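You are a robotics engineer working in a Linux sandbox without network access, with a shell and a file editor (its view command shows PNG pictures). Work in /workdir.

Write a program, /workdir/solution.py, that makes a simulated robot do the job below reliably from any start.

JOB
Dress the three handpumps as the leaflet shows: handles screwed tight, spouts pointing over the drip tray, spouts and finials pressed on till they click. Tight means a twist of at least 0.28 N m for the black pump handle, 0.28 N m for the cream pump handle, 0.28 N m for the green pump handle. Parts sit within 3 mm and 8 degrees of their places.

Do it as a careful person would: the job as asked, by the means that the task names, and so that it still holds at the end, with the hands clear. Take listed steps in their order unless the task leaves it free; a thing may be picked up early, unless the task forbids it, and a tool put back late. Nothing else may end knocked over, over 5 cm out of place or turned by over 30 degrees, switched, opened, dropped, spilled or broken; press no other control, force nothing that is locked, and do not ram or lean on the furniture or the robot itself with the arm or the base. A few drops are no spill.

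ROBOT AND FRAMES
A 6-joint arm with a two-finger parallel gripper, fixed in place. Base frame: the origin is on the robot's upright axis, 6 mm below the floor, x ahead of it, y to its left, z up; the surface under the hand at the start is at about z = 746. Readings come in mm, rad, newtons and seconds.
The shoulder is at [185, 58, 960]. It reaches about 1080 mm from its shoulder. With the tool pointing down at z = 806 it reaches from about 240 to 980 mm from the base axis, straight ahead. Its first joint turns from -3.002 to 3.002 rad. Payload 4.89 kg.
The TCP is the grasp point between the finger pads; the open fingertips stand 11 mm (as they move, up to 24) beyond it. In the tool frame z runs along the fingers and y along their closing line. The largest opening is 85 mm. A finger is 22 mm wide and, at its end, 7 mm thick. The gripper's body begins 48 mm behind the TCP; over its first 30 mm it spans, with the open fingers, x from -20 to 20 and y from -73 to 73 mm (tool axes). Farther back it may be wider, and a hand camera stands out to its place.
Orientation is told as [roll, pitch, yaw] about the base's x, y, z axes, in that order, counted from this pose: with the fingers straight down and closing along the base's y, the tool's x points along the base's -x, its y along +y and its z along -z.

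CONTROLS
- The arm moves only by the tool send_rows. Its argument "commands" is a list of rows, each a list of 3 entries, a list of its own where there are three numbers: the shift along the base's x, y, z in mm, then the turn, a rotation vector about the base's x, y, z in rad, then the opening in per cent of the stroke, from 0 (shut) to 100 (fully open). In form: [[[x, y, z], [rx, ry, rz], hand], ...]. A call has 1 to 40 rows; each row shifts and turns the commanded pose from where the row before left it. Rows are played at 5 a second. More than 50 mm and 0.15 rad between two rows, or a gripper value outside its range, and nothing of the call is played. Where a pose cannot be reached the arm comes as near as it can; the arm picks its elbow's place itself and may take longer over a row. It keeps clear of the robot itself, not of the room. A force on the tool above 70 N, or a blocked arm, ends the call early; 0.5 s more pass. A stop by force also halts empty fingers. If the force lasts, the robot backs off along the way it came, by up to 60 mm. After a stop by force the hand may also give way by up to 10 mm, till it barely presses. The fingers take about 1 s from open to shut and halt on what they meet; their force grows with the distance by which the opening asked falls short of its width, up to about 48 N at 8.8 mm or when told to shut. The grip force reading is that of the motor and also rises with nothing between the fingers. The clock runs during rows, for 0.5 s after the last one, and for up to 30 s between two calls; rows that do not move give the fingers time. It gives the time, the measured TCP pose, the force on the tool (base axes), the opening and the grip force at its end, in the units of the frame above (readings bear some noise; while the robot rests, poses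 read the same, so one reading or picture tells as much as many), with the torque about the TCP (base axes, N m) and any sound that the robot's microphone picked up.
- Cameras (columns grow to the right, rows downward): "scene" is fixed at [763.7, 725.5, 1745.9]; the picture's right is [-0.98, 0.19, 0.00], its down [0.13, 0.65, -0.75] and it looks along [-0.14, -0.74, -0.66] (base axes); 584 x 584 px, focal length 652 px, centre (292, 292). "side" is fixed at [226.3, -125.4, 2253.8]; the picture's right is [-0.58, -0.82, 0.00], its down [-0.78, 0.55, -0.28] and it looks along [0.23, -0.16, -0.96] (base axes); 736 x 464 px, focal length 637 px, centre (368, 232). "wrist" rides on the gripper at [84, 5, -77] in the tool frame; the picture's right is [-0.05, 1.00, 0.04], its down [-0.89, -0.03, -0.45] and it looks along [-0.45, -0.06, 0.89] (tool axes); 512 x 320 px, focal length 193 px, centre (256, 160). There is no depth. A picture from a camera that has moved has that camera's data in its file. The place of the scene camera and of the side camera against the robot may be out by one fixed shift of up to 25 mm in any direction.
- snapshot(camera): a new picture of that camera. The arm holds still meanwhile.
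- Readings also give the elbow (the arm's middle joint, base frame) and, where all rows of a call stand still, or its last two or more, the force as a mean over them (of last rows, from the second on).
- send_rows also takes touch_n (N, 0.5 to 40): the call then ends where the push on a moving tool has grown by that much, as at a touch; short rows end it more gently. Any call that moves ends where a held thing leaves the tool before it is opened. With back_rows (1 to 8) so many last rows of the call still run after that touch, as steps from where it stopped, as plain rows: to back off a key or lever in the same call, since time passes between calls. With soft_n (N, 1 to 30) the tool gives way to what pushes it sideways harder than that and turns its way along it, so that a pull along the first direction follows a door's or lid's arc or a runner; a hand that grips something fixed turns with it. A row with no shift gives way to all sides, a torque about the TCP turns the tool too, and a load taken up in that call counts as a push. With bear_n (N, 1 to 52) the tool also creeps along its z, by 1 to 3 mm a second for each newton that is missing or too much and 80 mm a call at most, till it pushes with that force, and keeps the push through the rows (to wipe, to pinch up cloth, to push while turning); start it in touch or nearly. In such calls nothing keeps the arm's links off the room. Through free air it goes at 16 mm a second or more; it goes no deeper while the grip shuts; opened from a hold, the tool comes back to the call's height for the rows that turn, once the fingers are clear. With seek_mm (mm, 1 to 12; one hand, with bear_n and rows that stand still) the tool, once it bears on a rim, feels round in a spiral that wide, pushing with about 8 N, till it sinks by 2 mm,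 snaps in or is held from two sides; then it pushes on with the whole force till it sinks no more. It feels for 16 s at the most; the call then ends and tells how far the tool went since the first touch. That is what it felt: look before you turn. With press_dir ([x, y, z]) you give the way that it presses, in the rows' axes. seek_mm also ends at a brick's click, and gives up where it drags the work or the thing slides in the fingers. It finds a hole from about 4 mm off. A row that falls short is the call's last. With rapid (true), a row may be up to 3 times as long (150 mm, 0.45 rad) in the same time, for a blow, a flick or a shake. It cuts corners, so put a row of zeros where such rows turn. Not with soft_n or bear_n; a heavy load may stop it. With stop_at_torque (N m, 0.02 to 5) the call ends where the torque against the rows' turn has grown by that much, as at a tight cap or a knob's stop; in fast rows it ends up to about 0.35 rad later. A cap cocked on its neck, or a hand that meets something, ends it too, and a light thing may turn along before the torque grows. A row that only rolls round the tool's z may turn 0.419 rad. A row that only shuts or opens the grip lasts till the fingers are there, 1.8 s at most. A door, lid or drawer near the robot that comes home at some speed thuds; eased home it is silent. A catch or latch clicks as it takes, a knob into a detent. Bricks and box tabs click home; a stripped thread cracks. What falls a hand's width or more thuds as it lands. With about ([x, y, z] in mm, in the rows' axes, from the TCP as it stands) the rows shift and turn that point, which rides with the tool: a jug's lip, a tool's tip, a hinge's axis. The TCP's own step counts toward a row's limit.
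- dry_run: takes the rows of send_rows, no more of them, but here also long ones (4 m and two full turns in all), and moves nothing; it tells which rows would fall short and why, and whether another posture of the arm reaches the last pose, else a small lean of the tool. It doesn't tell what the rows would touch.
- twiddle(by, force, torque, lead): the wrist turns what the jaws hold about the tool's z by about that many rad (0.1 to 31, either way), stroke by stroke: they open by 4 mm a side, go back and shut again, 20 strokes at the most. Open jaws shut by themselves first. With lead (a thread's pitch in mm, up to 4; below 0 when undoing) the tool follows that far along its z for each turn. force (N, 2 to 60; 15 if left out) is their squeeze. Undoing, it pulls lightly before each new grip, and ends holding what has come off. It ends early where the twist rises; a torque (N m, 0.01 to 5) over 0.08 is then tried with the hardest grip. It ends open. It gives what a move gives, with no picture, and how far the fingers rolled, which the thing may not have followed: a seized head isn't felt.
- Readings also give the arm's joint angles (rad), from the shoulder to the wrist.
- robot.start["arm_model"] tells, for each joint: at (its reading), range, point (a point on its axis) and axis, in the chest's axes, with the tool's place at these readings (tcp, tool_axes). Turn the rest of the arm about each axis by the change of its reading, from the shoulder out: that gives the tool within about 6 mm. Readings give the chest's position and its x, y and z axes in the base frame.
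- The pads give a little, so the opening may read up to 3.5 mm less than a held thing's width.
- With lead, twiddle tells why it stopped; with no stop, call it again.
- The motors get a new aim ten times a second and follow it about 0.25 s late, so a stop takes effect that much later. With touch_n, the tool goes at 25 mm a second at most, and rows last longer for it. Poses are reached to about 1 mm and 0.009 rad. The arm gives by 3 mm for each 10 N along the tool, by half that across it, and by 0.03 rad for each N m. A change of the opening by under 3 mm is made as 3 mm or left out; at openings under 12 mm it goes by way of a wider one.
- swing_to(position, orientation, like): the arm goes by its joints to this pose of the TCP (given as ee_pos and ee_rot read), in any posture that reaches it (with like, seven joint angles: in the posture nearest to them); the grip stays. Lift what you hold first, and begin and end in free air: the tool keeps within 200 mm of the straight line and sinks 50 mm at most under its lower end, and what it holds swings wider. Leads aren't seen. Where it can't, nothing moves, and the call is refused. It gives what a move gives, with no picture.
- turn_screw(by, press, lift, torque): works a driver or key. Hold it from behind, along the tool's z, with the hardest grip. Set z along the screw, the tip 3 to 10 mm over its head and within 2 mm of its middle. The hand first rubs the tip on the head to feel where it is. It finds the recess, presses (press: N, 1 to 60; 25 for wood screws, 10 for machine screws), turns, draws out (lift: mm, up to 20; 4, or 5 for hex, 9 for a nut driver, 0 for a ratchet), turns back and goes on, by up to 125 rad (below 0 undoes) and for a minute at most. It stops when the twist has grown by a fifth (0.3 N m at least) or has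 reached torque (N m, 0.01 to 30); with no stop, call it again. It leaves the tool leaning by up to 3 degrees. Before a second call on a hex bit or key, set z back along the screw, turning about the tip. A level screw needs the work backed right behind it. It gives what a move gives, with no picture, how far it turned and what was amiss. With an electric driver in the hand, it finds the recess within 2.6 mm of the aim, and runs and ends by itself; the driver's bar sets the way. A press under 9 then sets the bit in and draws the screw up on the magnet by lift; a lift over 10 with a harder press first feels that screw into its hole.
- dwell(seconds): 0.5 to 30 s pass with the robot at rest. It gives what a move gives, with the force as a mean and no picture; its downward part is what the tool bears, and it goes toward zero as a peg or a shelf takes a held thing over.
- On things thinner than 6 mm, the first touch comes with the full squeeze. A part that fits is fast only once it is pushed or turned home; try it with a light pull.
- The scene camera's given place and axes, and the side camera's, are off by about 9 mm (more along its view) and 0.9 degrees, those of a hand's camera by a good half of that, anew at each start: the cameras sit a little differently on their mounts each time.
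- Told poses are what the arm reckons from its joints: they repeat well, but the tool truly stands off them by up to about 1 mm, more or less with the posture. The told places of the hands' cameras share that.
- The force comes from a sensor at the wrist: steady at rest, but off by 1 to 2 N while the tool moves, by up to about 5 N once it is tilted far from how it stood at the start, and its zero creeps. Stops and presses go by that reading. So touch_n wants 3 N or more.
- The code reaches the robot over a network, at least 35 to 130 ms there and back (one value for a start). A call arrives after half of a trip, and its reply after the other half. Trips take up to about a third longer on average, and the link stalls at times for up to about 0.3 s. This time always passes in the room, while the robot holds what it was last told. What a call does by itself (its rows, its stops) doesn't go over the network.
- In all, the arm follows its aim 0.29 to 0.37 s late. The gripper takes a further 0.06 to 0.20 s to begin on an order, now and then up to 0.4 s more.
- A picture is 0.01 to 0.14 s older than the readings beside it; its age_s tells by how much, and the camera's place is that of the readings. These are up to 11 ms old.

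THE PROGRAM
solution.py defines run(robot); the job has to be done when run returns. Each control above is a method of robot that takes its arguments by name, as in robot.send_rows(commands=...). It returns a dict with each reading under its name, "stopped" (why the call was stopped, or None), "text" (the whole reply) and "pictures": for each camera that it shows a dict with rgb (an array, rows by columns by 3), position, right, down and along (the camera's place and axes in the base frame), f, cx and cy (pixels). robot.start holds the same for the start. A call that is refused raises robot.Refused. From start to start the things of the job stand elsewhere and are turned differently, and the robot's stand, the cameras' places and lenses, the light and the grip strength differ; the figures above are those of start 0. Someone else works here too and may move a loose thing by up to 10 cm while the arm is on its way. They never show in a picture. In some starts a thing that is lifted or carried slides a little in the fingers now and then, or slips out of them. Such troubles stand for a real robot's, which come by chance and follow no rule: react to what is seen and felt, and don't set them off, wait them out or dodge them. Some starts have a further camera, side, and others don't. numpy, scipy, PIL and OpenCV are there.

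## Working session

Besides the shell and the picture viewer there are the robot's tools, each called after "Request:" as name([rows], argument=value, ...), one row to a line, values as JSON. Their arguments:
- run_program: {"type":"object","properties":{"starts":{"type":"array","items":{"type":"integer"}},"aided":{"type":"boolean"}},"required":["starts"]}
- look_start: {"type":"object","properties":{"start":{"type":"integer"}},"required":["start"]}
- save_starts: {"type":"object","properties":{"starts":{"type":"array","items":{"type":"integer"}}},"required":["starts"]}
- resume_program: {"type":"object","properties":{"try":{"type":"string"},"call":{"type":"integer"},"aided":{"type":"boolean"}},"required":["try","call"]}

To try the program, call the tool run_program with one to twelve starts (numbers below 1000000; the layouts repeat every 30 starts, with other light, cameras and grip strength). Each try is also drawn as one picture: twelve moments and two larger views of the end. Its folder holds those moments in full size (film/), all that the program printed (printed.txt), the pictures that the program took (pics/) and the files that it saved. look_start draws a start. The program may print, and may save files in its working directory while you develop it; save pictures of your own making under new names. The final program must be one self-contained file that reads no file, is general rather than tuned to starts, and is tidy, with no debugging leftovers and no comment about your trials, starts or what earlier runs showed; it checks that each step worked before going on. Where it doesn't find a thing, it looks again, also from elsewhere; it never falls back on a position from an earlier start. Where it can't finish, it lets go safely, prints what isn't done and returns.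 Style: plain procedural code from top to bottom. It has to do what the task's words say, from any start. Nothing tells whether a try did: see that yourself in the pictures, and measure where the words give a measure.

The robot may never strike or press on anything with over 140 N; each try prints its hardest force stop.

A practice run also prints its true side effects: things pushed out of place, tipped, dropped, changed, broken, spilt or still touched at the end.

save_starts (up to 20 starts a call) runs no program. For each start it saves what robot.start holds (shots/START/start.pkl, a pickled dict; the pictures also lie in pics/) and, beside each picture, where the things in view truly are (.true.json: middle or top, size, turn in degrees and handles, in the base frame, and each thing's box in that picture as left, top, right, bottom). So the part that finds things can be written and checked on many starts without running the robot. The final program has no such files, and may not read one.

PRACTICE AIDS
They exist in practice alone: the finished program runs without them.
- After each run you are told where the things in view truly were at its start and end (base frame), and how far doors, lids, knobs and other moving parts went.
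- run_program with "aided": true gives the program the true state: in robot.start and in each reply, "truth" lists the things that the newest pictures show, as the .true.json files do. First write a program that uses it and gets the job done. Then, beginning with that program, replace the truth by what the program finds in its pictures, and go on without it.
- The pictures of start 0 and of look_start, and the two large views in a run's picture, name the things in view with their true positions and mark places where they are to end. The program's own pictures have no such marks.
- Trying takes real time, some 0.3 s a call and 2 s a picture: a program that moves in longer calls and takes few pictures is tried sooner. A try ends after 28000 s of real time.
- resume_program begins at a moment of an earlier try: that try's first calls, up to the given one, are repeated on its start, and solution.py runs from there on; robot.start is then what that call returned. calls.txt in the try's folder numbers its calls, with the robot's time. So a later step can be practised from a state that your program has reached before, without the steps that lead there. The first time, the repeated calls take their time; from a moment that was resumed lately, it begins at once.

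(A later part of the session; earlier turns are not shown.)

```bash
cd /workdir && cat src/h_work.py
```

```text
# ---------------------------------------------------------------- taking and putting

# A part's height over its seat at which it first meets it, below which it has entered, and below which it is home.
ENTRIES = dict(tray=(7, 12, 2.3), grid=(16, 8, 2.5), spout=(17, 10, 5), collar=(43.5, 12, 4), clip=(58.5, 9.5, 4),
               ferrule=(42.5, 12.5, 4), handle=(14, 11.5, 10.5), finial=(9.5, 6, 5))
SNAPPING = ("spout", "finial")
FLOORS = dict(tray=4, grid=15.8)


def lower(thing, *targets):
    """Go through poses down to a part. Anything in the way speaks against the place that the part is believed to have."""
    poses = [p for leg in zip((ARM["aim"],) + targets, targets) for p in route(*leg, 5)]
    if not play(poses + poses[-1:], touch_n=6):
        trim(targets[-1])
    elif distance(ARM["tool"], targets[-1]) > 2:
        thing["score"] = 0
        raise RuntimeError(f"the hand met something on its way down to the {name(thing)}")


def let_go():
    """If the hand is at a part, open it and draw it back."""
    if ARM["leave"] is not None:
        thing, opening = ARM["leave"]
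        ARM.update(held=None, leave=None)
        jaws(opening)
        move(backed_off(ARM["aim"], thing), 10)


def stayed(thing):
    return support(thing, [snap()]) > 0.3


def confirm(thing, view, strict, lenient):
    """Doubt a part's place if the picture does not bear it out. After two such doubts the part is judged leniently."""
    if support(thing, [view]) < (strict if thing["doubts"] < 2 else lenient):
        thing.update(doubted=True, doubts=thing["doubts"] + 1)
        raise RuntimeError(f"the {name(thing)} is not where it was")


def check_on(thing):
    """Look whether a part and those around it still lie where they were, and refine its place by the new picture."""
    view = snap()
    settle(thing, thing["views"] + [view], (3, 2, 2))
    confirm(thing, view, 0.48, 0.3)
    thing["score"] = max(thing["score"], match(thing, [view], 3))
    for other in loose_parts():
        if gap_between(thing, other) < 180:
            confirm(other, view, 0.25, 0)


def grasp(plan):
    thing = plan["thing"]
    require(travel(backed_off(plan["tool"], thing), plan["opening"]), f"there is no way to the {name(thing)}")
    for shares in ((1, 0), (0,)):
        check_on(thing)
        tool = thing["pose"] @ inverse(plan["grip"])
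        require(distance(tool, plan["tool"]) < 6, f"the {name(thing)} has shifted")
        ARM["leave"] = thing, plan["opening"]
        lower(thing, *(backed_off(tool, thing, share) for share in shares))
    thing["tare"] = weight()
    jaws(0)
    thing["score"] = float(abs(ARM["width"] + 1 - plan["width"]) < 4.5 and ARM["width"] >= 1)
    require(thing["score"], f"the fingers did not close on the {name(thing)}")
    grip = inverse(ARM["tool"]) @ thing["pose"]
    grip = shifted(grip, -Y * carry(grip, np.array(plan["hold"][0]) * size(thing)))
    ARM.update(held=thing, grip=grip, touched=thing)
    thing.update(pose=ARM["tool"] @ grip, lay=thing["pose"], taken=grip, gripped=ARM["width"], pinched=plan["hold"][0],
                 sag=-ARM["tool"][2, :3], views=[], clicked=False, felt=False, tries=0)


def lies_flat(rack):
    """Whether the rack still lies on the table, though perhaps nudged."""
    view = snap()
    if support(rack, [view]) < 0.35:
        fit(rack, [view], (2, 2, 0, 0, 0, 1), (8, 7, 6, 5, 4, 3))
    return support(rack, [view]) > 0.3


def lift(thing):
    """Lift the held part clear. A spout is set straight first, and rocked if the weight or the picture shows its rack clinging to it."""
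    if thing["kind"] != "spout" or not upright(thing):
        move(shifted(ARM["aim"], 30 * Z), 5)
        return
    foot, rack = spot(thing, 9 * Z), things_of("spout rack")[0]
    straight = turned(ARM["aim"], np.cross(thing["pose"][:3, 2], Z), foot)
    for rock, heavy in ((0, 2.7), (1.5 * DEG, 3.2), (3 * DEG, 4)):
        move(straight, 3, touch_n=8)
        rises = np.arange(ARM["aim"][2, 3] - straight[2, 3] + 1, 22, 1 if rock else 4)
        play([shifted(turned(straight, rock * turn(Z * rise) @ X, foot), Z * rise) for rise in rises])
        move(shifted(straight, 34 * Z), 5)
        if weight() - thing["tare"] < heavy and (rack["pose"] is None or lies_flat(rack)):
            return
    move(straight, 3, touch_n=8)
    let_go()
    raise RuntimeError("the spout did not come out of its rack")


def slide_match(thing, view):
    """How much of the outline lies on edges, counting those parts that tell of a slide between the pads."""
    index = outline(thing, view, [])
    if len(index) < 5:
        return 0
    _, slope, offset, clarity, length = edge_offsets(thing, view, index, 2)
    weight = length * np.sqrt(1.001 - (unit(slope) @ ARM["tool"][:3, 1]) ** 2)
    return (weight * clarity * np.exp(-offset ** 2)).sum() / (weight.sum() + 5)


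def slides(taken, pads):
    """The ways in which a held part may have moved, as turns about the pads' middle and shifts: a little, or a long way down."""
    step = 3.5 / np.linalg.norm(carry(inverse(pads), skin(taken))[:, ::2], axis=1).max()
    turns = step * np.arange(-int(15 * DEG / step), int(15 * DEG / step) + 1)
    sag = pads[:3, :3] @ taken["sag"]
    short = [0 * Z] + [down * far for down in [-Z] + [sag] * int(sag[2] > -0.9) for far in (3, 6, 9)]
    room = ((carry(ARM["tool"], fingertip(ARM["width"]) * Z) - skin(taken)) @ sag).max()
    long = [sag * far for far in np.arange(12, min(room - 5, 34), 3)]
    return [*itertools.product(turns, short), *itertools.product(turns[np.abs(turns) < 5 * DEG], long)]


def look_in_hand(thing, missed=()):
    """See whether the held part has sunk or turned between the pads, and correct the grip where the picture clearly shows it.

    Grips like those with which the part has missed its seat count as less likely.
    """
    view, tool = snap(), ARM["tool"]
    taken, believed = dict(thing, pose=tool @ thing["taken"]), thing["pose"]
    pads = pose(spot(taken, thing["pinched"]), tool[:3, :3])
    guesses, fits = [(0.0, taken["pose"]), (0.02, believed)], []
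    for angle, slide in slides(taken, pads):
        thing["pose"] = shifted(turned(taken["pose"], tool[:3, 1] * angle, pads[:3, 3]), slide)
        fit(thing, [view], (0.25, 0.1, 0.25, 0, 0.25, 0), (3, 2, 2), pads)
        moved = np.hypot(np.linalg.norm(slide) if np.linalg.norm(slide) < 10 else 6, angle / DEG)
        guesses.append((0.13 + 0.008 * moved, thing["pose"]) if moved else (0.0, thing["pose"]))
    for doubt, thing["pose"] in guesses:
        shown = max(slide_match(thing, view), 0.15 * (thing["pose"] is believed))
        misses = sum(np.hypot(*(tool @ grip - thing["pose"])[:2, 3]) < 4 for grip in missed)
        fits.append((shown - doubt - 0.07 * misses, thing["pose"] if doubt else taken["pose"]))
    thing["pose"] = max(fits, key=first)[1]
    ARM["grip"] = inverse(tool) @ thing["pose"]


def height_over(thing, goal):
    return (thing["pose"][2, 3] - goal[2, 3]) / size(thing)


def walls_felt(way, force):
    """The tool's poses just short of the walls that the held part meets when it is eased up and shifted to either side."""
    begin, found = shifted(ARM["tool"], Z), []
    move(begin, 5)
    for step in np.outer((1, -1), unit(way * [1, 1, 0])):
        if move(shifted(begin, 8 * step), 1.5, touch_n=force):
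            found.append(shifted(ARM["tool"], -1.5 * step))
        move(begin, 5)
    return found


def in_recess(tray):
    """Whether the tray lies between both ends of its recess; it is left midway. An end that rests on the rim is drawn off it."""
    ends = walls_felt(tray["pose"][:3, 0], 7)
    if len(ends) == 1:
        move(ends[0], 2.5)
        move(shifted(ends[0], -10 * Z), 2.5, touch_n=9)
        ends = walls_felt(tray["pose"][:3, 0], 7)
    if len(ends) == 2:
        move(shifted(ends[0], (ends[1] - ends[0])[:3, 3] / 2), 2.5)
    return len(ends) == 2


def taken_in(thing, goal):
    """Whether the part that was let down is in its seat rather than on or beside it. The tray and the grid have play, and are centred."""
    if height_over(thing, goal) > ENTRIES[thing["kind"]][1] or thing["kind"] in ROUND and np.hypot(*(thing["pose"] - goal)[:2, 3]) > 11:
        return False
    if thing["kind"] in ("tray", "grid"):
        trim(at_height(goal @ inverse(ARM["grip"]), ARM["tool"][2, 3] + 0.7))
    if thing["kind"] == "spout" and depth_in(things_of("plinth")[0], goal[None, :3, 3])[0] > 0:
        return len(walls_felt(ARM["tool"][:3, 1], 4)) == 2
    return thing["kind"] != "tray" or in_recess(thing)


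def feel_for_hole(thing, goal, reach):
    """Search round the goal: with a handle, which its thread stops dead, by light taps; with other parts by sliding on the rim."""
    if thing["kind"] != "handle":
        play([ARM["aim"]] * 5, bear_n=8, seek_mm=reach, press_dir=[0, 0, -1])
        return
    centre = at_height(goal @ inverse(ARM["grip"]), ARM["tool"][2, 3] + 3)
    for k in range(1, 4 * reach + 1):
        over = shifted(centre, turn(Z * 2.4 * k) @ X * np.sqrt(k * reach) / 2)
        if play([at_height(ARM["aim"], over[2, 3]), over, over], touch_n=8):
            return
        move(shifted(over, -10 * Z), 2, touch_n=9)
        if ARM["tool"][2, 3] < over[2, 3] - 6:
            return


def insert(thing, goal):
    """Bring the held part over its seat and let it down by feel."""
    meets, _, home = ENTRIES[thing["kind"]]
    above, missed = shifted(goal, Z * (meets * size(thing) + 7)), []
    thing["tries"] += 1
    for reaches in ((3, 5), (5,), (5, 9)):
        for look in (True, False):
            if not move(above @ inverse(ARM["grip"]), 5, touch_n=5):
                trim(above @ inverse(ARM["grip"]))
            if look:
                look_in_hand(thing, missed)
        for reach in (0,) + reaches:
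            if reach:
                feel_for_hole(thing, goal, reach)
            touched = move(shifted(ARM["aim"], Z * (goal[2, 3] - thing["pose"][2, 3] - 9)), 2.5, touch_n=4)
            require(height_over(thing, goal) < meets + 15, f"something is in the way of the {name(thing)}")
            if not touched or height_over(thing, goal) < home:
                break
        thing["felt"] = bool(touched) and taken_in(thing, goal)
        if thing["felt"]:
            return
        missed.append(ARM["grip"])
        move(shifted(ARM["aim"], Z * (above[2, 3] + 10 - thing["pose"][2, 3])), 5)
    raise RuntimeError(f"the {name(thing)} did not go into its seat")


def press(thing):
    """Push straight down, harder and harder and giving way sideways, till the part clicks; then ease off."""
    begin = ARM["tool"]
    for _ in range(14):
        if thing["clicked"] or ARM["force"][2] > 58 or distance(begin, ARM["tool"]) > 7:
            break
        move(shifted(ARM["aim"], [*(0.12 * ARM["force"][:2]), -min((63 - ARM["force"][2]) / 3.3, 5)]), 2.6)
    move(ARM["tool"], 5)


def put(plan, goals):
    """Carry the held part to the plan's goal, or to another of the goals if it has slid too far for that, and leave it there."""
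    thing = plan["thing"]
    for _ in range(3):
        require(travel(plan["goal"] @ inverse(ARM["grip"]), 0), f"there is no way for the {name(thing)}")
        look_in_hand(thing)
        if distance(inverse(plan["grip"]), inverse(ARM["grip"])) < 3 and np.linalg.norm(turn_between(plan["grip"], ARM["grip"])) < 3 * DEG:
            break
        plan = best_goal(dict(plan, grip=ARM["grip"]), goals, scenery(neighbours(thing)), {})
        require(plan["cost"] < np.inf, f"the {name(thing)} has slid too far in the fingers")
    ARM["leave"] = thing, plan["release"]
    if "seat" in plan or thing["kind"] == "spout" and plan["goal"][2, 2] > 0.99:
        insert(thing, plan["goal"])
    elif not move(shifted(plan["goal"], 12 * Z) @ inverse(ARM["grip"]), 5, touch_n=5):
        move(shifted(ARM["aim"], -40 * Z), 2.5, touch_n=4)
    if "seat" in plan and thing["kind"] in SNAPPING:
        thing["presses"] = 0
        press(thing)
    let_go()
    thing["pose"] = shifted(plan["goal"], 6 * Z) if "seat" in plan and thing["kind"] == "handle" else plan["goal"]
    require(stayed(thing), f"the {name(thing)} is not where it was put")


# ---------------------------------------------------------------- fastening

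def hand_over(thing, height, roll, opening):
    """Lower the upright hand over a part on a pump till the TCP is at this height on it, with the last joint at this angle."""
    tool = hand_pose(thing["pose"][:3, 3] + Z * height, 0)
    tool = rolled(tool, roll - posture(tool)[0][5])
    require(travel(tool, opening), f"there is no way to the {name(thing)}")
    ARM["leave"] = thing, opening
    lower(thing, tool)
    return tool


def screw_tight(handle):
    """Spin a handle down its thread in long strokes from above, then tighten it by the twist that the wrist feels."""
    width = 38 * size(handle)
    begin = hand_over(handle, 116 * size(handle) + fingertip(width), -2.7, width + 20)
    for _ in range(9):
        jaws(0)
        require(abs(ARM["width"] - width) < 6, f"the fingers did not close on the {name(handle)}")
        stopped = play([rolled(ARM["aim"], 0.15 * k) for k in range(1, 37)], bear_n=6, stop_at_torque=0.25)
        if stopped:
            stopped = note(ARM["robot"].twiddle(by=3, force=40, torque=0.45))["stopped"]
        jaws(width + 20)
        if "rose to the torque" in str(stopped):
            return let_go()
        back = -2.7 - posture(ARM["aim"])[0][5]
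        play([rolled(ARM["aim"], back * k / 15) for k in range(1, 16)], rapid=True)
        move(begin, 5)
        trim(begin)
    raise RuntimeError(f"the {name(handle)} did not get tight")


def press_home(thing):
    """Press a spout by its nut, or a finial with the shut fingertips."""
    if thing["kind"] == "spout":
        plan = best_plan(thing, None, neighbours(thing), HOLDS["spout"][:1])
        require(plan["cost"] < np.inf, "the hand does not get at the spout's nut")
        grasp(plan)
    else:
        ARM["touched"] = thing
        hand_over(thing, 29 * size(thing) + fingertip(0) + 10, 0, 0)
        move(shifted(ARM["aim"], -16 * Z), 2.5, touch_n=4)
    thing["presses"] += 1
    press(thing)
    let_go()
    require(thing["clicked"], f"the {name(thing)} did not click")


def feel_level(thing):
    """Touch the tray or the grid near both ends, to be sure that it lies as deep as it should."""
    floor = FLOORS[thing["kind"]]
    for x in (-115, 115):
        plan = best_plan(thing, None, neighbours(thing), [((x * share, 0, floor + 14), None, 0, 0, 9 - 9 * share) for share in (1, 0.6)])
        if plan["cost"] < np.inf and travel(plan["tool"], plan["opening"]):
            ARM["leave"] = thing, plan["opening"]
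            if not move(plan["tool"], 5, touch_n=6):
                move(shifted(plan["tool"], -26 * Z), 2, touch_n=5)
            height = lowest(ARM["tool"], ARM["width"]) - spot(thing, floor * Z)[2]
            let_go()
            thing["felt"] = abs(height) < (2.5 if thing["doubts"] < 2 else 4)
            thing["doubts"] += not thing["felt"]
            require(thing["felt"], f"the {name(thing)} does not lie level in its seat")


def seated(thing, seat):
    """Whether a part sits in a seat, though perhaps not yet fastened. For the tray and the grid, pictures alone do not tell."""
    if thing["shape"] is not seat["shape"] or thing["kind"] in ("tray", "grid") and not thing["felt"]:
        return False
    off = min(np.linalg.norm(turn_between(thing["pose"], goal)) for goal in seat_poses(seat))
    return (np.linalg.norm((thing["pose"] - seat["pose"])[:2, 3]) < 5 and off < (12 if thing["kind"] in ROUND else 6) * DEG
            and height_over(thing, seat["pose"]) < ENTRIES[thing["kind"]][1])


# ---------------------------------------------------------------- the job

def free_hand(seats):
    """Put what the hand still holds on a free place, or else down where it is, and draw the hand back."""
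    thing = ARM["held"]
    if thing is None:
        return let_go()
    held = dict(thing=thing, grip=ARM["grip"], width=ARM["width"], cost=0)
    thing["doubted"] = True
    for rise, rests in itertools.product((0, 5, 14), set_down_rests(thing)):
        for places in parking_places(thing, rests, seats):
            goals = [shifted(place, Z * rise) for place in places]
            plan = best_goal(held, goals, scenery(neighbours(thing)), {})
            if plan["cost"] < np.inf:
                return put(plan, goals)
    leave_here()


def leave_here():
    """Let what the hand holds down till it rests on something, and let go."""
    if ARM["held"] is not None:
        move(shifted(ARM["aim"], Z * (WORLD["table"] - 5 - skin(ARM["held"])[:, 2].min())), 5, touch_n=4)
    let_go()


def suspects(seat):
    """The parts whose places are in doubt when there is no move for a seat: those that fit it, and faint finds next to them."""
    parts = [thing for thing in loose_parts() if thing["shape"] is seat["shape"]]
    return parts + [thing for thing in loose_parts() if thing["score"] <= SURE and any(gap_between(part, thing) < 40 for part in parts)]


def work_on(seat, seats):
    """Make one move toward filling a seat. A part is in doubt while it is handled, and is looked for if that went wrong."""
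    free_hand(seats)
    for thing in WORLD["things"]:
        if thing.get("doubted") or thing["pose"] is None and thing["shape"] is seat["shape"]:
            look_again(thing, seats)
    thing = next((part for part in loose_parts() if seated(part, seat) and (part["clicked"] or part["presses"] < 2)), None)
    if thing is not None:
        thing["doubted"] = True
        if thing["kind"] in ("tray", "grid"):
            thing["pose"] = seat["pose"]
            feel_level(thing)
        elif thing["kind"] == "handle":
            screw_tight(thing)
        elif thing["kind"] in SNAPPING and not thing["clicked"]:
            press_home(thing)
        thing.update(pose=seat["pose"], mounted=True, doubted=False)
        seat["part"] = thing
        return
    plan = next_move(seat, seats)
    for thing in [plan["thing"]] if plan["cost"] < np.inf else suspects(seat):
        thing["doubted"] = True
    require(plan["cost"] < np.inf, "no such part lies where the hand can take it")
    WORLD["failed"] += [plan["tool"], plan["goal"] @ inverse(plan["grip"])]
    grasp(plan)
    lift(plan["thing"])
    look_in_hand(plan["thing"])
    put(plan, seat_poses(seat) if "seat" in plan else [plan["goal"]])
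    del WORLD["failed"][-2:]
    plan["thing"]["doubted"] = "seat" not in plan


def attempt(step, *arguments):
    """Carry out a step. Tells whether it went without trouble."""
    try:
        step(*arguments)
    except (RuntimeError, ARM["robot"].Refused) as trouble:
        print(f"Trouble: {trouble}.")
        return False
    return True


def fill(seat, seats):
    """Get a part into a seat and fasten it. Tells whether that was done."""
    troubles = 0
    for _ in range(30):
        if "part" not in seat and troubles < 14:
            troubles += not attempt(work_on, seat, seats)
    return "part" in seat


def inspect(seats):
    """Look at the pumps from three sides; a seat whose part does not show there counts as empty."""
    plinth, views = things_of("plinth")[0], []
    for side in (-90, 0, 90):
        views += picture_of(spot(plinth, (0, 50, 120)), heading(plinth["pose"][:3, 1]) + side * DEG, 40, 320)
    for seat in seats:
        if "part" in seat and support(seat["part"], views) < 0.25:
            del seat["part"]


def run(robot):
    learn_arm(robot)
    home, seats = at_radius(ARM["tool"], 420), []
    if not any(attempt(survey, seats) for _ in range(3)):
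        print("Not done: no part is fitted.")
        return
    for seat in seats:
        if not fill(seat, seats):
            break
    if not attempt(free_hand, seats):
        attempt(leave_here)
    attempt(inspect, seats)
    attempt(travel, at_height(home, WORLD["table"] + 430), 85)
    undone = [name(seat) for seat in seats if "part" not in seat]
    print("Not done: " + ", ".join(undone) + "." if undone else "The three pumps are dressed.")
```

```bash
cd /workdir && cat src/g_plan.py
```

```text
# ---------------------------------------------------------------- choosing grips and moves

# Where a part can be held: the point between the pads, the closing line (None: any line across the part's axis),
# the width there, how far the fingertips pass the point, and a cost.
HOLDS = dict(
    tray=[((x, y, 14), Y, 2, 5, abs(x) / 10) for x in (0, -40, 40, -80, 80) for y in (-28, 28)],
    grid=[((x, 0, 23), X, 12, 5, 0) for x in (-55, 55)] + [((x, 0, 8), Y, 48, 4, 3 + abs(x) / 10) for x in (0, -90, 90)],
    spout=[((0, 0, 38), None, 10, 0, 0), ((0, 0, 90), None, 10, 14, 10), ((0, 0, 135), X, 10, 16, 14)]
    + [((0, y, z), None, 10, 6, cost) for y, z, cost in ((0, 56, 14), (0, 88, 15), (0, 120, 18), (62, 108, 24))],
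    collar=[((0, 0, 5), None, 54, 2.5, 0)],
    clip=[((x, -35.5, 52), Y, 3.6, 10, abs(x) / 8) for x in (0, -16, 16)]
    + [((0, 0, 9), X, 25.4, 5, 6), ((0, -35.5, 50), X, 66, 12, 8), ((0, 0, 14), X, 25.4, 3, 14)],
    ferrule=[((0, 0, 14), None, 25.6, 6, 0), ((0, 0, 21), None, 25.6, 4, 4), ((0, 0, 14), Z, 27.7, 6, 8)],
    finial=[((0, 0, 8), None, 24.6, 4.5, 0), ((0, 0, 13), None, 24.6, 4, 14), ((0, 0, 14.5), Z, 29, 6, 18)],
    handle=[((0, 0, z), None, width, 10, cost)
            for z, width, cost in ((110, 37, 0), (90, 34, 2), (126, 38, 2), (65, 29, 5), (35, 25, 10), (11, 25.6, 20), (168, 8.6, 25))])
LEDGES = dict(tray=2, grid=15, spout=36)
LEANS = (0, 12, -12, 24, -24, 33, -33, 39, -39, 45, -45, 51, -51, 58, -58, 70, -70)
SPARE_LEANS = (4, -4, 8, -8, 18, -18, 29, -29)
SPINS = np.arange(24) * np.pi / 12
NO_PLAN = dict(cost=np.inf, later=np.inf)


def loose_parts():
    return [thing for thing in things_of(*HOLDS) if thing["pose"] is not None and not thing.get("mounted")]


def lowest(tool, width):
    return carry(tool, hand_corners(width))[..., 2].min()


def lean_cost(tool):
    return 2 * (np.arccos(min(-tool[2, 2], 1)) / (30 * DEG)) ** 2


def grips(thing, holds):
    """All ways to take a part as it lies, the best ones first."""
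    rot, found = thing["pose"][:3, :3], []
    level = rot[:, 0] if abs(rot[2, 2]) > 0.9 else unit(np.cross(Z, rot[:, 2]))
    around = [(turn(rot[:, 2] * k * np.pi / 24) @ level, k % 2) for k in range(48)]
    for hold in holds:
        point, line, width, depth, cost = hold
        at, width, ledge = spot(thing, point), width * size(thing), LEDGES.get(thing["kind"], 0)
        floor = spot(thing, Z * ledge * (point[2] > ledge))[2] if upright(thing) else WORLD["table"]
        lines = around if line is None else [(rot @ line, 0), (-rot @ line, 0)]
        for (y, odd), lean in itertools.product([(y, odd) for y, odd in lines if abs(y[2]) < 0.55], LEANS + SPARE_LEANS):
            z = turn(y * lean * DEG) @ unit(y * y[2] - Z)
            x = np.cross(y, z)
            short = max(floor + 2 + 11 * abs(x[2]) + (width / 2 + 7) * abs(y[2]) - at[2] - depth * z[2], 0)
            aside = np.sign(x[2]) * min(short / (abs(x[2]) + 1e-6), 8) * (abs(x[2]) > 0.1)
            lift = short - aside * x[2]
            tool = pose(at + z * (depth - fingertip(width)) + x * aside + Z * lift, np.stack([x, y, z], 1))
            grip = inverse(tool) @ thing["pose"]
            if lift < (6 if upright(thing) else min(depth - 2.5, 6)) and z[2] < -0.3:
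                total = cost + 8 * odd + 10 * (lean in SPARE_LEANS) + lift / 2 + lean_cost(tool) + 10 * abs(y[2]) + 8 * (grip[0, 3] < -45)
                found.append(dict(thing=thing, hold=hold, tool=tool, grip=grip, width=width, cost=total))
    return sorted(found, key=lambda plan: plan["cost"])


def backed_off(tool, thing, share=1.0):
    """Where the open hand goes first when it leaves a part: up, or from a spout backward, as a finger may be under its arch."""
    return shifted(tool, 45 * share * (-tool[:3, 2] if thing["kind"] == "spout" else Z))


def squeeze(tool, opening, grip, thing, scene):
    """The cost of lowering the open hand round a part: the tighter the more; infinite if it cannot be done."""
    if tool[2, 2] > -0.3 or not reachable(tool, 0.4) or lowest(tool, opening) < WORLD["table"] + 1.5:
        return np.inf
    own, cloud = carry(tool @ grip, thing["shape"]["skin"] * size(thing)), scene["cloud"]
    near = (np.abs(cloud - carry(tool, -90 * Z))[:, :2].max(1) < 165) | (cloud[:, 2] > posture(tool)[2][1:, 2].min() - 90)
    others, gaps = cloud[near], np.inf
    cloud, least = np.vstack([own, others]), np.repeat([1.5, 2.5], [2, 9])
    if thing is ARM["held"]:
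        least = np.minimum(least, hand_gaps(tool, opening, own) - 1)
    for way in (2, 14, 28, 45, 70, 100, 135, 175, 225):
        at = shifted(backed_off(tool, thing, min(way / 45, 1)), Z * max(way - 45, 0))
        gaps = np.minimum(gaps, hand_gaps(at, opening, cloud[cloud[:, 2] > at[2, 3] - 90]))
        if thing["kind"] == "spout":
            gaps = np.minimum(gaps, hand_gaps(shifted(tool, Z * way), opening, others[others[:, 2] > at[2, 3] - 90]))
        if (gaps < least).any():
            return np.inf
    top = overhead(tool, np.vstack([hand_points(opening), carry(inverse(tool), thinned(own, 300))]), scene)
    over = at_height(backed_off(tool, thing), max(top[2, 3], tool[2, 3] + own[:, 2].max() + 25 - lowest(tool, opening)))
    if not reachable(top, 0.2) or not reachable(over, 0.2):
        return np.inf
    strain = max(40 - posture(top)[1], 0) / 10 + (0 if reachable(tool) and reachable(top, 0.5) and reachable(over, 0.5) else 15)
    failures = sum(((tool * other)[:3, 1:3].sum(0) > 0.985) @ [0.7, 0.3] for other in WORLD["failed"] if distance(tool, other) < 12)
    return 12 * (np.maximum(1 - gaps / 8, 0) ** 2).sum() + strain + 3 * failures ** 2


def best_opening(tool, plan, plays, scene):
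    """The cost of the tool's pose and the opening that goes with it; less play between the pads and the part costs more."""
    best = (np.inf, 85)
    for play in plays:
        opening = min(plan["width"] + 2 * play, 85)
        best = min(best, (squeeze(tool, opening, plan["grip"], plan["thing"], scene), opening))
        if best[0] < 3:
            break
    return best


def best_goal(plan, goals, scene, known):
    """The plan completed by the best of the goal poses. Known holds the tool poses that were judged before."""
    best = dict(plan, cost=np.inf)
    for goal in goals:
        tool = goal @ inverse(plan["grip"])
        key = (round(plan["width"]), *np.round(tool[:3] * [30, 30, 30, 0.7]).ravel())
        if key not in known:
            known[key] = best_opening(tool, plan, (8, 4), scene)
        cost = plan["cost"] + known[key][0] + lean_cost(tool)
        if cost < best["cost"]:
            best = dict(plan, goal=goal, release=known[key][1], cost=cost)
    return best


def best_plan(thing, goals, others, holds=None):
    """The cheapest way to take a part from among the others and, if goals are given, to bring it to one of them."""
    best, scene, known = NO_PLAN, scenery(others), {}
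    for plan in grips(thing, holds or HOLDS[thing["kind"]]):
        if plan["cost"] >= best["cost"] - 0.5:
            break
        cost, plan["opening"] = best_opening(plan["tool"], plan, (9, 4.5), scene)
        plan["cost"] += cost
        if goals and plan["cost"] < best["cost"]:
            plan = best_goal(plan, goals, scene, known)
        if plan["cost"] < best["cost"]:
            best = plan
    return best


def covered(thing):
    """Whether another loose part lies on this one."""
    lifted = np.vstack([thinned(skin(thing), 400) + Z * rise for rise in (10, 25)])
    return any(depth_in(other, lifted).max() > 3 for other in loose_parts()
               if other is not thing and np.linalg.norm(middle(other) - middle(thing)) < 250)


def seat_poses(seat):
    """The poses that come to the same thing at a seat."""
    spins = SPINS if seat["kind"] in ROUND else (0, np.pi) if seat["kind"] in ("tray", "grid") else (0,)
    return [rolled(seat["pose"], spin) for spin in spins]


def free_places(thing, rests, others):
    """Lists of poses at which a part could rest on the table, well clear of the others; the best place first."""
    room = np.zeros((520, 520), np.uint8)
    cv2.fillConvexPoly(room, np.int32(cells(WORLD["border"]))[::-1].T.copy(), 1)
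    room = cv2.dilate(room, np.ones((7, 7)))
    room[cells(np.vstack([skin(other) for other in others]))] = 0
    room = 5 * cv2.distanceTransform(room, cv2.DIST_L2, 5)
    grid = np.mgrid[-300:1000:15, -1000:1000:15, 0:1].reshape(3, -1).T
    grid = grid[(np.abs(radius_of(grid) - 620) < 230) & (room[cells(grid)] > 30)]
    rests = [pose(rot=turn(Z * spin)) @ rest for rest in rests for spin in SPINS]
    rims = [thinned(skin(dict(thing, pose=rest)), 100) for rest in rests]
    clear = np.array([np.min([room[cells(grid + point)] for point in rim], axis=0) for rim in rims]).clip(0, 55)
    merit = clear.max(0) - 0.02 * np.linalg.norm((grid - middle(thing))[:, :2], axis=1) - 0.05 * np.abs(radius_of(grid) - 620)
    for _ in range(8):
        k = merit.argmax()
        merit[np.linalg.norm(grid - grid[k], axis=1) < 70] = -999
        yield [shifted(rest, grid[k]) for rest, gap in zip(rests, clear[:, k]) if gap > max(20, 0.6 * clear[:, k].max())]


def free_holes(spout):
    """Lists of poses in which a spout could stand for the time being, one for each empty socket and cup."""
    others = cKDTree(scenery(neighbours(spout))["cloud"])
    for foot in spout_holes(*things_of("plinth", "spout rack")):
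        stands = [dict(spout, pose=pose(foot, turn(Z * spin))) for spin in SPINS]
        if np.hypot(*(foot - spout["pose"][:3, 3])[:2]) > 20:
            yield [stand["pose"] for stand in stands if others.query(skin(stand)[skin(stand)[:, 2] > foot[2] + 40])[0].min() > 12]


def parking_places(thing, rests, seats):
    """Lists of poses in which a part could be left.

    A spout goes into a hole, unless it keeps missing holes as it is held now. A held tray or grid goes back to where it lay.
    """
    held = thing is ARM["held"]
    holes = free_holes(thing) if thing["kind"] == "spout" and not (held and thing["tries"] > 1) else []
    back = [[thing["lay"]]] if held and thing["kind"] in ("tray", "grid") else []
    return filter(None, itertools.chain(holes, back, free_places(thing, rests, neighbours(ARM["held"]) + seats)))


def set_down_rests(thing):
    """How a part is best put on the table, where handles and spouts lie and all else stands; failing that, as it lay."""
    as_it_lay = resting(thing, turn_between(pose(), thing["lay" if thing is ARM["held"] else "pose"]) / DEG)
    if thing["kind"] == "handle":
        return [rolled(resting(thing, (87, 0, 0)), np.pi / 2 - heading(thing["pose"][2, :2]))], [as_it_lay]
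    tilts = [(0, 90, 0), (0, -90, 0), (-55, 0, 0)] if thing["kind"] == "spout" else [(0, 0, 0)]
    return [resting(thing, tilt) for tilt in tilts], [as_it_lay]


def fixtures():
    return [thing for thing in neighbours(None) if thing["kind"] not in HOLDS or thing.get("mounted")]


def last_seat(thing, seats):
    return max(k for k, seat in enumerate(seats) if seat["shape"] is thing["shape"])


def seats_before(thing, seats):
    """The seats that are still empty, but will be filled when the last part like this one is fetched."""
    return [seat for seat in seats[:last_seat(thing, seats)] if "part" not in seat]


def plan_aside(thing, seats):
    """A plan that puts a part on a free place, from which it can well be brought to its seat."""
    if covered(thing) or best_plan(thing, None, neighbours(thing))["cost"] == np.inf:
        return NO_PLAN
    options = []
    for rests in set_down_rests(thing):
        for goals in parking_places(thing, rests, seats):
            if thing["kind"] == "handle":
                goals = sorted(goals, key=lambda goal: goal[:3, 2] @ (goal[:3, 3] - ARM["base"]))[:len(goals) // 4 + 1]
            plan = best_plan(thing, goals, neighbours(thing))
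            if plan["cost"] < np.inf:
                parked, ends = dict(thing, pose=plan["goal"]), seat_poses(seats[last_seat(thing, seats)])
                filled = [seat for seat in seats_before(thing, seats) if gap_between(seat, parked) > 3]
                plan["later"] = best_plan(parked, ends, fixtures() + filled)["cost"]
                options.append((plan["later"] + plan["cost"] / 4, plan))
                if min(map(first, options)) < 14 + 3 * len(options):
                    break
        if options:
            return min(options, key=first)[1]
    return NO_PLAN


def gap_between(a, b):
    return cKDTree(skin(a)[:, :2]).query(thinned(skin(b), 500)[:, :2])[0].min()


def with_room(thing, goals, plan, seats, depth):
    """The plan for a part or, where that saves enough, a plan that first sets aside a loose part that hems it in."""
    free = best_plan(thing, goals, fixtures()) if depth and plan["cost"] > 14 else plan
    for other in sorted(loose_parts(), key=lambda other: gap_between(thing, other)) if free["cost"] + 12 < plan["cost"] else []:
        tight = squeeze(free["tool"], free["opening"], free["grip"], thing, scenery([other])) == np.inf
        if other is not thing and (tight or covered(thing) and gap_between(thing, other) < 3):
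            clearing = with_room(other, None, plan_aside(other, seats), seats, depth - 1)
            if clearing["cost"] + free["cost"] + 12 < plan["cost"]:
                return clearing
    return plan


def in_the_way(thing, seats):
    """Whether a part lies on the plinth, or could hardly be taken any more when its turn comes."""
    if thing["kind"] == "handle" and gap_between(things_of("plinth")[0], thing) < 3:
        return True
    if any(gap_between(seat, thing) < 3 for seat in seats_before(thing, seats) if seat["shape"] is not thing["shape"]):
        return True
    later = best_plan(thing, None, fixtures() + seats_before(thing, seats))["cost"]
    return later > 12 and later > best_plan(thing, None, fixtures())["cost"] + 8


def propped_handles():
    """The handles that lie on something, and may hide a part."""
    return [thing for thing in loose_parts() if thing["kind"] == "handle" and middle(thing)[2] > WORLD["table"] + 21 * size(thing)]


def next_move(seat, seats):
    """The next move toward filling a seat: the part to its seat or to where it can be gripped better, or some part out of the way."""
    for thing in loose_parts():
        if thing.get("approved") is not thing["pose"]:
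            if in_the_way(thing, seats):
                plan = with_room(thing, None, plan_aside(thing, seats), seats, 2)
                if plan["cost"] < np.inf:
                    return plan
            thing["approved"] = thing["pose"]
    parts, goals = [thing for thing in loose_parts() if thing["shape"] is seat["shape"]], seat_poses(seat)
    parts = [thing for thing in parts if gap_between(seat, thing) < 3] or parts
    plans = [NO_PLAN] + [best_plan(thing, goals, neighbours(thing)) for thing in parts if not covered(thing)]
    best = dict(min(plans, key=lambda plan: plan["cost"]), seat=seat)
    if best["cost"] < np.inf:
        best = with_room(best["thing"], goals, best, seats, 2)
        aside = plan_aside(best["thing"], seats) if "seat" in best and best["cost"] > 20 else NO_PLAN
        return aside if aside["cost"] + aside["later"] + 8 < best["cost"] else best
    for thing in parts or propped_handles():
        plans.append(with_room(thing, None, plan_aside(thing, seats), seats, 2))
    return min(plans, key=lambda plan: plan["cost"])
```

```bash
cd /workdir && cat src/d_arm.py src/e_travel.py
```

```text
# ---------------------------------------------------------------- the arm and the hand

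ARM = dict(robot=None, tool=None, aim=None, width=85.0, opening=85.0, force=None, touched={}, held=None, grip=None, leave=None)


def require(condition, trouble):
    if not condition:
        raise RuntimeError(trouble)


def learn_arm(robot):
    model, chest = robot.start["arm_model"], np.array(robot.start["chest position"])
    p, side = np.array(model["point"]), np.array(model["axis"][1])
    flat = p - np.outer(p @ side, side)
    ARM.update(robot=robot, base=chest + p[0], side=(p[5] - p[0]) @ side, limits=np.delete(model["range"], 2, 0),
               upper=np.linalg.norm(flat[3] - flat[1]), fore=np.linalg.norm(flat[4] - flat[3]),
               crank=abs((p[6] - p[5]) @ model["axis"][5]), hand=(model["tcp"] - p[5]) @ model["axis"][6])
    note(robot.start)
    ARM["camera"] = inverse(ARM["tool"]) @ make_view(robot.start["pictures"]["wrist"])["told"]


def radius_of(points):
    return np.linalg.norm(points[..., :2] - ARM["base"][:2], axis=-1)


def posture(tool):
    """The joint angles for a pose, how much more the arm could stretch, and points from the flange to the elbow."""
    z = tool[:3, 2]
    wrist = tool[:3, 3] - ARM["hand"] * z - ARM["base"]
    pan = heading(wrist) - np.arcsin(min(ARM["side"] / np.hypot(wrist[0], wrist[1]), 1))
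    out, side = np.array([np.cos(pan), np.sin(pan), 0]), np.array([-np.sin(pan), np.cos(pan), 0])
    crank = unit(Z * (z @ out) - out * z[2])
    end = wrist - ARM["crank"] * crank
    a, b, span = ARM["upper"], ARM["fore"], np.hypot(end @ out, end[2])
    bend = np.arccos(np.clip((span ** 2 - a ** 2 - b ** 2) / (2 * a * b), -1, 1))
    lift = np.arctan2(end @ out, end[2]) - np.arctan2(b * np.sin(bend), a + b * np.cos(bend))
    angles = np.array([pan, lift, bend, lift + bend + np.arctan2(crank[2], crank @ out), np.arccos(np.clip(z @ side, -1, 1)),
                       np.arctan2(crank @ tool[:3, 1], -crank @ tool[:3, 0])])
    elbow = a * (np.sin(lift) * out + np.cos(lift) * Z)
    links = [wrist + 92 * z, wrist, end - 15 * crank, end - (ARM["side"] - 7) * side, elbow + 7 * side, elbow + 140 * side]
    return angles, a + b - span, ARM["base"] + links


def reachable(tool, spare=1.0):
    """Whether the arm gets to a pose, with this share of the usual margins to its limits and to its own body."""
    angles, stretch, links = posture(tool)
    margins = np.r_[angles - ARM["limits"][:, 0], ARM["limits"][:, 1] - angles, 1.97 - abs(angles[0]), angles[3] - 0.4,
                    1.32 - abs(angles[4] - np.pi / 2), stretch / 100, (radius_of(links[1]) - 220) / 200]
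    return margins.min() > 0.02 + 0.08 * spare


def fingertip(width):
    """How far the fingertips stand beyond the TCP."""
    return 24 - 13.2 * (max(width - 8, 0) / 77) ** 2.4


def hand_boxes(width):
    """The half of the hand at y > 0: rows of middle, half sizes and turn about x, in the tool frame."""
    h, tip = width / 2, fingertip(width)
    rows = [(0, h + 3.5, tip - 19, 11, 3.5, 19, 0), (0, h + 10, tip - 22, 7.5, 3, 16, 0)]
    joints = np.array([(13, -77), (h + 6.5, tip - 44), (h + 25, tip - 46), (min(55 + h / 3, 62), -62 - 0.56 * h)])
    for a, b, half in zip(joints, joints[1:], (19.5, 14, 14)):
        rows.append((0, *(a + b) / 2, half, np.linalg.norm(b - a) / 2 + 5, 6.5, heading(b - a)))
    return np.array(rows + [(0, 0, -75, 16, 19, 26.5, 0), (0, 0, -85, 22, 50, 16, 0), (-42, 0, -103, 12, 20, 19, 0),
                            (83, 0, -96, 18, 16, 20, 0), (52, 0, -115, 16, 7, 12, 0)])


def hand_corners(width):
    rows = hand_boxes(width)
    signs = np.array(list(itertools.product((-1, 1), repeat=3)))
    half = np.array([r[:3] + (signs * r[3:6]) @ turn(X * r[6]).T for r in rows])
    return np.stack([half, half * [1, -1, 1]], 1)


def arm_gap(tool, cloud):
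    """The gap between the arm's links and the points or the table."""
    links, gaps = posture(tool)[2], []
    for a, b, thick in zip(links, links[1:], (51, 57, 57, 74, 85)):
        high = cloud[cloud[:, 2] > min(a[2], b[2]) - thick - 10]
        t = np.clip((high - a) @ (b - a) / ((b - a) @ (b - a)), 0, 1)
        gaps.append(np.linalg.norm(high - a - np.outer(t, b - a), axis=1).min(initial=min(a[2], b[2]) - WORLD["table"]) - thick)
    return min(gaps)


def hand_gaps(tool, width, cloud):
    """The gap between each box of the hand and the points; the last entry is that of the wrist and the arm."""
    local = (cloud - tool[:3, 3]) @ tool[:3, :3]
    wrist = np.hypot(np.maximum(np.hypot(local[:, 0], local[:, 1]) - 39, 0), np.maximum(np.abs(local[:, 2] + 200) - 102, 0)).min(initial=99)
    x, y, z = local[(np.abs(local - [22, 0, -50]) < [115, 110, 115]).all(1)].astype(np.float32).T
    cx, cy, cz, hx, hy, hz, a = hand_boxes(width).astype(np.float32).T[..., None]
    y, z = np.abs(y) - cy, z - cz
    dx, dy, dz = np.abs(x - cx) - hx, np.abs(y * np.cos(a) + z * np.sin(a)) - hy, np.abs(z * np.cos(a) - y * np.sin(a)) - hz
    gaps = (np.sqrt(np.maximum(dx, 0) ** 2 + np.maximum(dy, 0) ** 2 + np.maximum(dz, 0) ** 2)
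            + np.minimum(np.maximum(np.maximum(dx, dy), dz), 0))
    return np.append(gaps.min(1, initial=35), min(wrist, arm_gap(tool, cloud)))


def hand_pose(at, facing, lean=0.0):
    """The tool pointing down, its camera looking toward a heading, and the fingers leaning that way."""
    return pose(at, turn(Z * facing) @ turn(-Y * lean) @ np.diag([-1.0, 1.0, -1.0]))


def note(reply):
    """Take in the readings of a reply."""
    tool = pose(reply["ee_pos"], Rotation.from_euler("xyz", reply["ee_rot"]).as_matrix() @ np.diag([-1.0, 1.0, -1.0]))
    ARM.update(tool=tool, aim=tool, width=reply["grip_width"], force=np.array(reply["ft_force"]))
    if any(sound in str(reply.get("heard")) for sound in ("snap", "click")):
        ARM["touched"]["clicked"] = True
    if ARM["held"] is not None:
        ARM["held"]["pose"] = tool @ ARM["grip"]
        if "left the tool" in str(reply["stopped"]) or ARM["width"] < max(ARM["held"]["gripped"] - 12, 1):
            thing, ARM["held"] = ARM["held"], None
            raise RuntimeError(f"the {name(thing)} slipped out of the fingers")
    return reply


def route(a, b, step=45):
    """Poses from a to b, one for each row, that go round the robot and keep the last joint within its range."""
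    roll_a, roll_b = posture(a)[0][5], posture(b)[0][5]
    count = int(distance(a, b) / step) + 1
    while True:
        poses = [a]
        for t in np.arange(1, count + 1) / count:
            blend = a + t * (b - a)
            z = unit(blend[:3, 2])
            x = unit(np.cross(poses[-1][:3, 1], z))
            p = at_radius(pose(blend[:3, 3], np.stack([x, np.cross(z, x), z], 1)), radius_of(a[:3, 3]) * (1 - t) + radius_of(b[:3, 3]) * t)
            poses.append(rolled(p, roll_a + t * (roll_b - roll_a) - posture(p)[0][5]))
        excess = max(max(distance(p, q) / step, np.linalg.norm(turn_between(p, q)) / 0.145) for p, q in zip(poses, poses[1:]))
        if excess <= 1 or count > 200:
            return poses[1:]
        count = int(count * excess) + 1


def at_radius(p, radius):
    return shifted(p, (p[:3, 3] - ARM["base"]) * [1, 1, 0] * (radius / radius_of(p[:3, 3]) - 1))


def play(poses, **options):
    """Send the tool through the poses. Gives the reason if it was stopped."""
    for k in range(0, len(poses), 40):
        chain = [ARM["aim"]] + poses[k:k + 40]
        rows = [[(q[:3, 3] - p[:3, 3]).round(3).tolist(), turn_between(p, q).round(5).tolist(), float(min(ARM["opening"] / 0.85, 100))]
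                for p, q in zip(chain, chain[1:])]
        reply = note(ARM["robot"].send_rows(commands=rows, **options))
        if reply["stopped"] or "bear_n" in options:
            return reply["stopped"]
        leant = "leant on" in reply["text"] and chain[-1][2, 3] < chain[0][2, 3] - 1
        if not leant and distance(ARM["tool"], chain[-1]) > 6 + 0.6 * np.linalg.norm(ARM["force"]):
            return "fell short"
        ARM["aim"] = chain[-1]
        if leant:
            return "the arm touched something"
    return None


def move(target, step, **options):
    return play(route(ARM["aim"], target, step) + [target] * (1 if step < 20 else 4), **options)


def trim(target):
    """In free air, take out what is left between the measured pose and the target."""
    for _ in range(2):
        ARM["aim"] = ARM["tool"]
        if np.hypot(*(ARM["tool"] - target)[:2, 3]) > 0.6 or distance(ARM["tool"], target) > 1:
            move(target, 5, touch_n=6)


def jaws(opening):
    ARM["opening"] = opening
    play([ARM["aim"]] * 2)


def weight():
    """The weight that the wrist feels at rest."""
    return -note(ARM["robot"].dwell(seconds=0.5))["ft_force"][2]


def mask_hand(view):
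    """Mark the pixels of a picture that are free of the hand and of the picture's rim."""
    mask = np.pad(np.zeros(np.array(view["rgb"].shape[:2]) - 2, np.uint8), 1, constant_values=1)
    for pixels in project(view, view["hand"])[0]:
        cv2.fillConvexPoly(mask, cv2.convexHull(pixels.round().astype(np.int32)), 1)
    view["free"] = 1 - cv2.dilate(mask, np.ones((7, 7)))


def snap():
    """A picture from the hand's camera."""
    view = make_view(ARM["robot"].snapshot(camera="wrist")["pictures"]["wrist"])
    view["hand"] = carry(ARM["tool"], hand_corners(ARM["width"])[:6].reshape(-1, 8, 3))
    mask_hand(view)
    return view


# ---------------------------------------------------------------- travelling over the table

def cells(points):
    return tuple(np.clip(points[:, :2] / 5 + 260, 0, 519).astype(int).T)


def scenery(things):
    """The things' surface points, and a map of the heights at which they are safely passed over."""
    cloud = np.vstack([np.zeros((0, 3))] + [skin(thing) for thing in things])
    relief = np.full((520, 520), WORLD["table"] + 65)
    np.maximum.at(relief, cells(cloud), cloud[:, 2])
    return dict(cloud=cloud, relief=25 + cv2.dilate(relief, cv2.getStructuringElement(cv2.MORPH_ELLIPSE, (13, 13))))


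def hand_points(width):
    """Points on the hand and the wrist, in the tool frame."""
    corners = hand_corners(width).reshape(-1, 8, 3)
    wrist = lathe(None, [(39, -98)])[1][::3]
    return np.vstack([*corners, *(corners[:, [0, 1, 4, 5]] + corners[:, [2, 3, 6, 7]]) / 2, wrist])


def overhead(tool, points, scene):
    """The pose raised till the arm, and these points that ride with the tool, clear everything below them."""
    for _ in range(2):
        links = posture(tool)[2]
        spine = np.vstack([np.linspace(a, b, n) for a, b, n in zip(links, links[1:], (3, 3, 4, 9, 4))])
        body = np.vstack([carry(tool, points)] + [spine + 45 * side - 60 * Z for side in (X, -X, Y, -Y)])
        tool = shifted(tool, Z * max((scene["relief"][cells(body)] - body[:, 2]).max(), 0))
    return tool


def flight(start, target, points, scene):
    """A way over everything to above the target, by a detour if need be; None if it is out of reach."""
    if not reachable(overhead(target, points, scene), 0):
        return None
    a, b = (at_height(p, min(start[2, 3], target[2, 3])) for p in (start, target))
    outs, ins = ([[]] + [[at_radius(turned(p, Z * swing, ARM["base"]), radius)] for swing in (0, 0.25, -0.25, 0.5, -0.5)
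                         for radius in (640, 480, 800)] for p in (a, b))
    for i, k in sorted(itertools.product(range(len(outs)), repeat=2), key=lambda pair: sum(pair) + 2 * min(pair)):
        stops = [a, *outs[i], *ins[k], b]
        poses = [a] + [p for leg in zip(stops, stops[1:]) for p in route(*leg, 32)]
        needs = np.array([start[2, 3]] + [overhead(p, points, scene)[2, 3] for p in poses[1:-1] + [target]])
        ridge = np.minimum(np.maximum.accumulate(needs), np.maximum.accumulate(needs[::-1])[::-1])
        apart = np.abs(np.subtract.outer(np.arange(len(poses)), np.arange(len(poses))))
        poses = [at_height(p, h) for p, h in zip(poses, (ridge - 34 * np.maximum(apart - 1, 0)).max(1))]
        if all(reachable(p, 0) for p in poses):
            return route(start, poses[0], 30) + poses + route(poses[-1], at_height(target, needs[-1]), 30)
    return None


def travel(target, opening):
    """Bring the hand and its load above the target; the fingers go to this opening on the way. Tells whether there is a way."""
    points = [hand_points(ARM["width"]), hand_points(opening)]
    if ARM["held"] is not None:
        points.append(carry(inverse(ARM["tool"]), thinned(skin(ARM["held"]), 300)))
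    points, scene = np.vstack(points), scenery(neighbours(ARM["held"]))
    start = overhead(ARM["aim"], points, scene)
    while not reachable(start, 0) and start[2, 3] > ARM["aim"][2, 3]:
        start = shifted(start, -5 * Z)
    stopped = start[2, 3] > ARM["aim"][2, 3] + 5 and play(route(ARM["aim"], start, 25))
    poses = None if stopped else flight(ARM["aim"], target, points, scene)
    if poses:
        ARM["opening"] = opening
        stopped = play(poses + poses[-1:] * 4)
        ARM["aim"] = ARM["tool"]
    require(not stopped, f"the arm did not get through ({stopped})")
    return poses is not None


def picture_of(at, facing, lean, span):
    """Look at a place from this side, lean and distance; at a far place, more from the robot's side.

    Gives a list of one picture, or of none if that is out of reach.
    """
    tool = hand_pose((0, 0, 0), facing, lean * DEG)
    tool = shifted(tool, at - carry(tool @ ARM["camera"], span * unit(Z - 0.15 * Y)))
    tool = at_radius(tool, max(radius_of(tool[:3, 3]), 380))
    for slant in range(0, 41, 5):
        slanted = turned(tool, slant * DEG * unit(np.cross(at - ARM["base"], Z)), at)
        if reachable(slanted) and travel(slanted, 85):
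            return [snap()]
    return []
```

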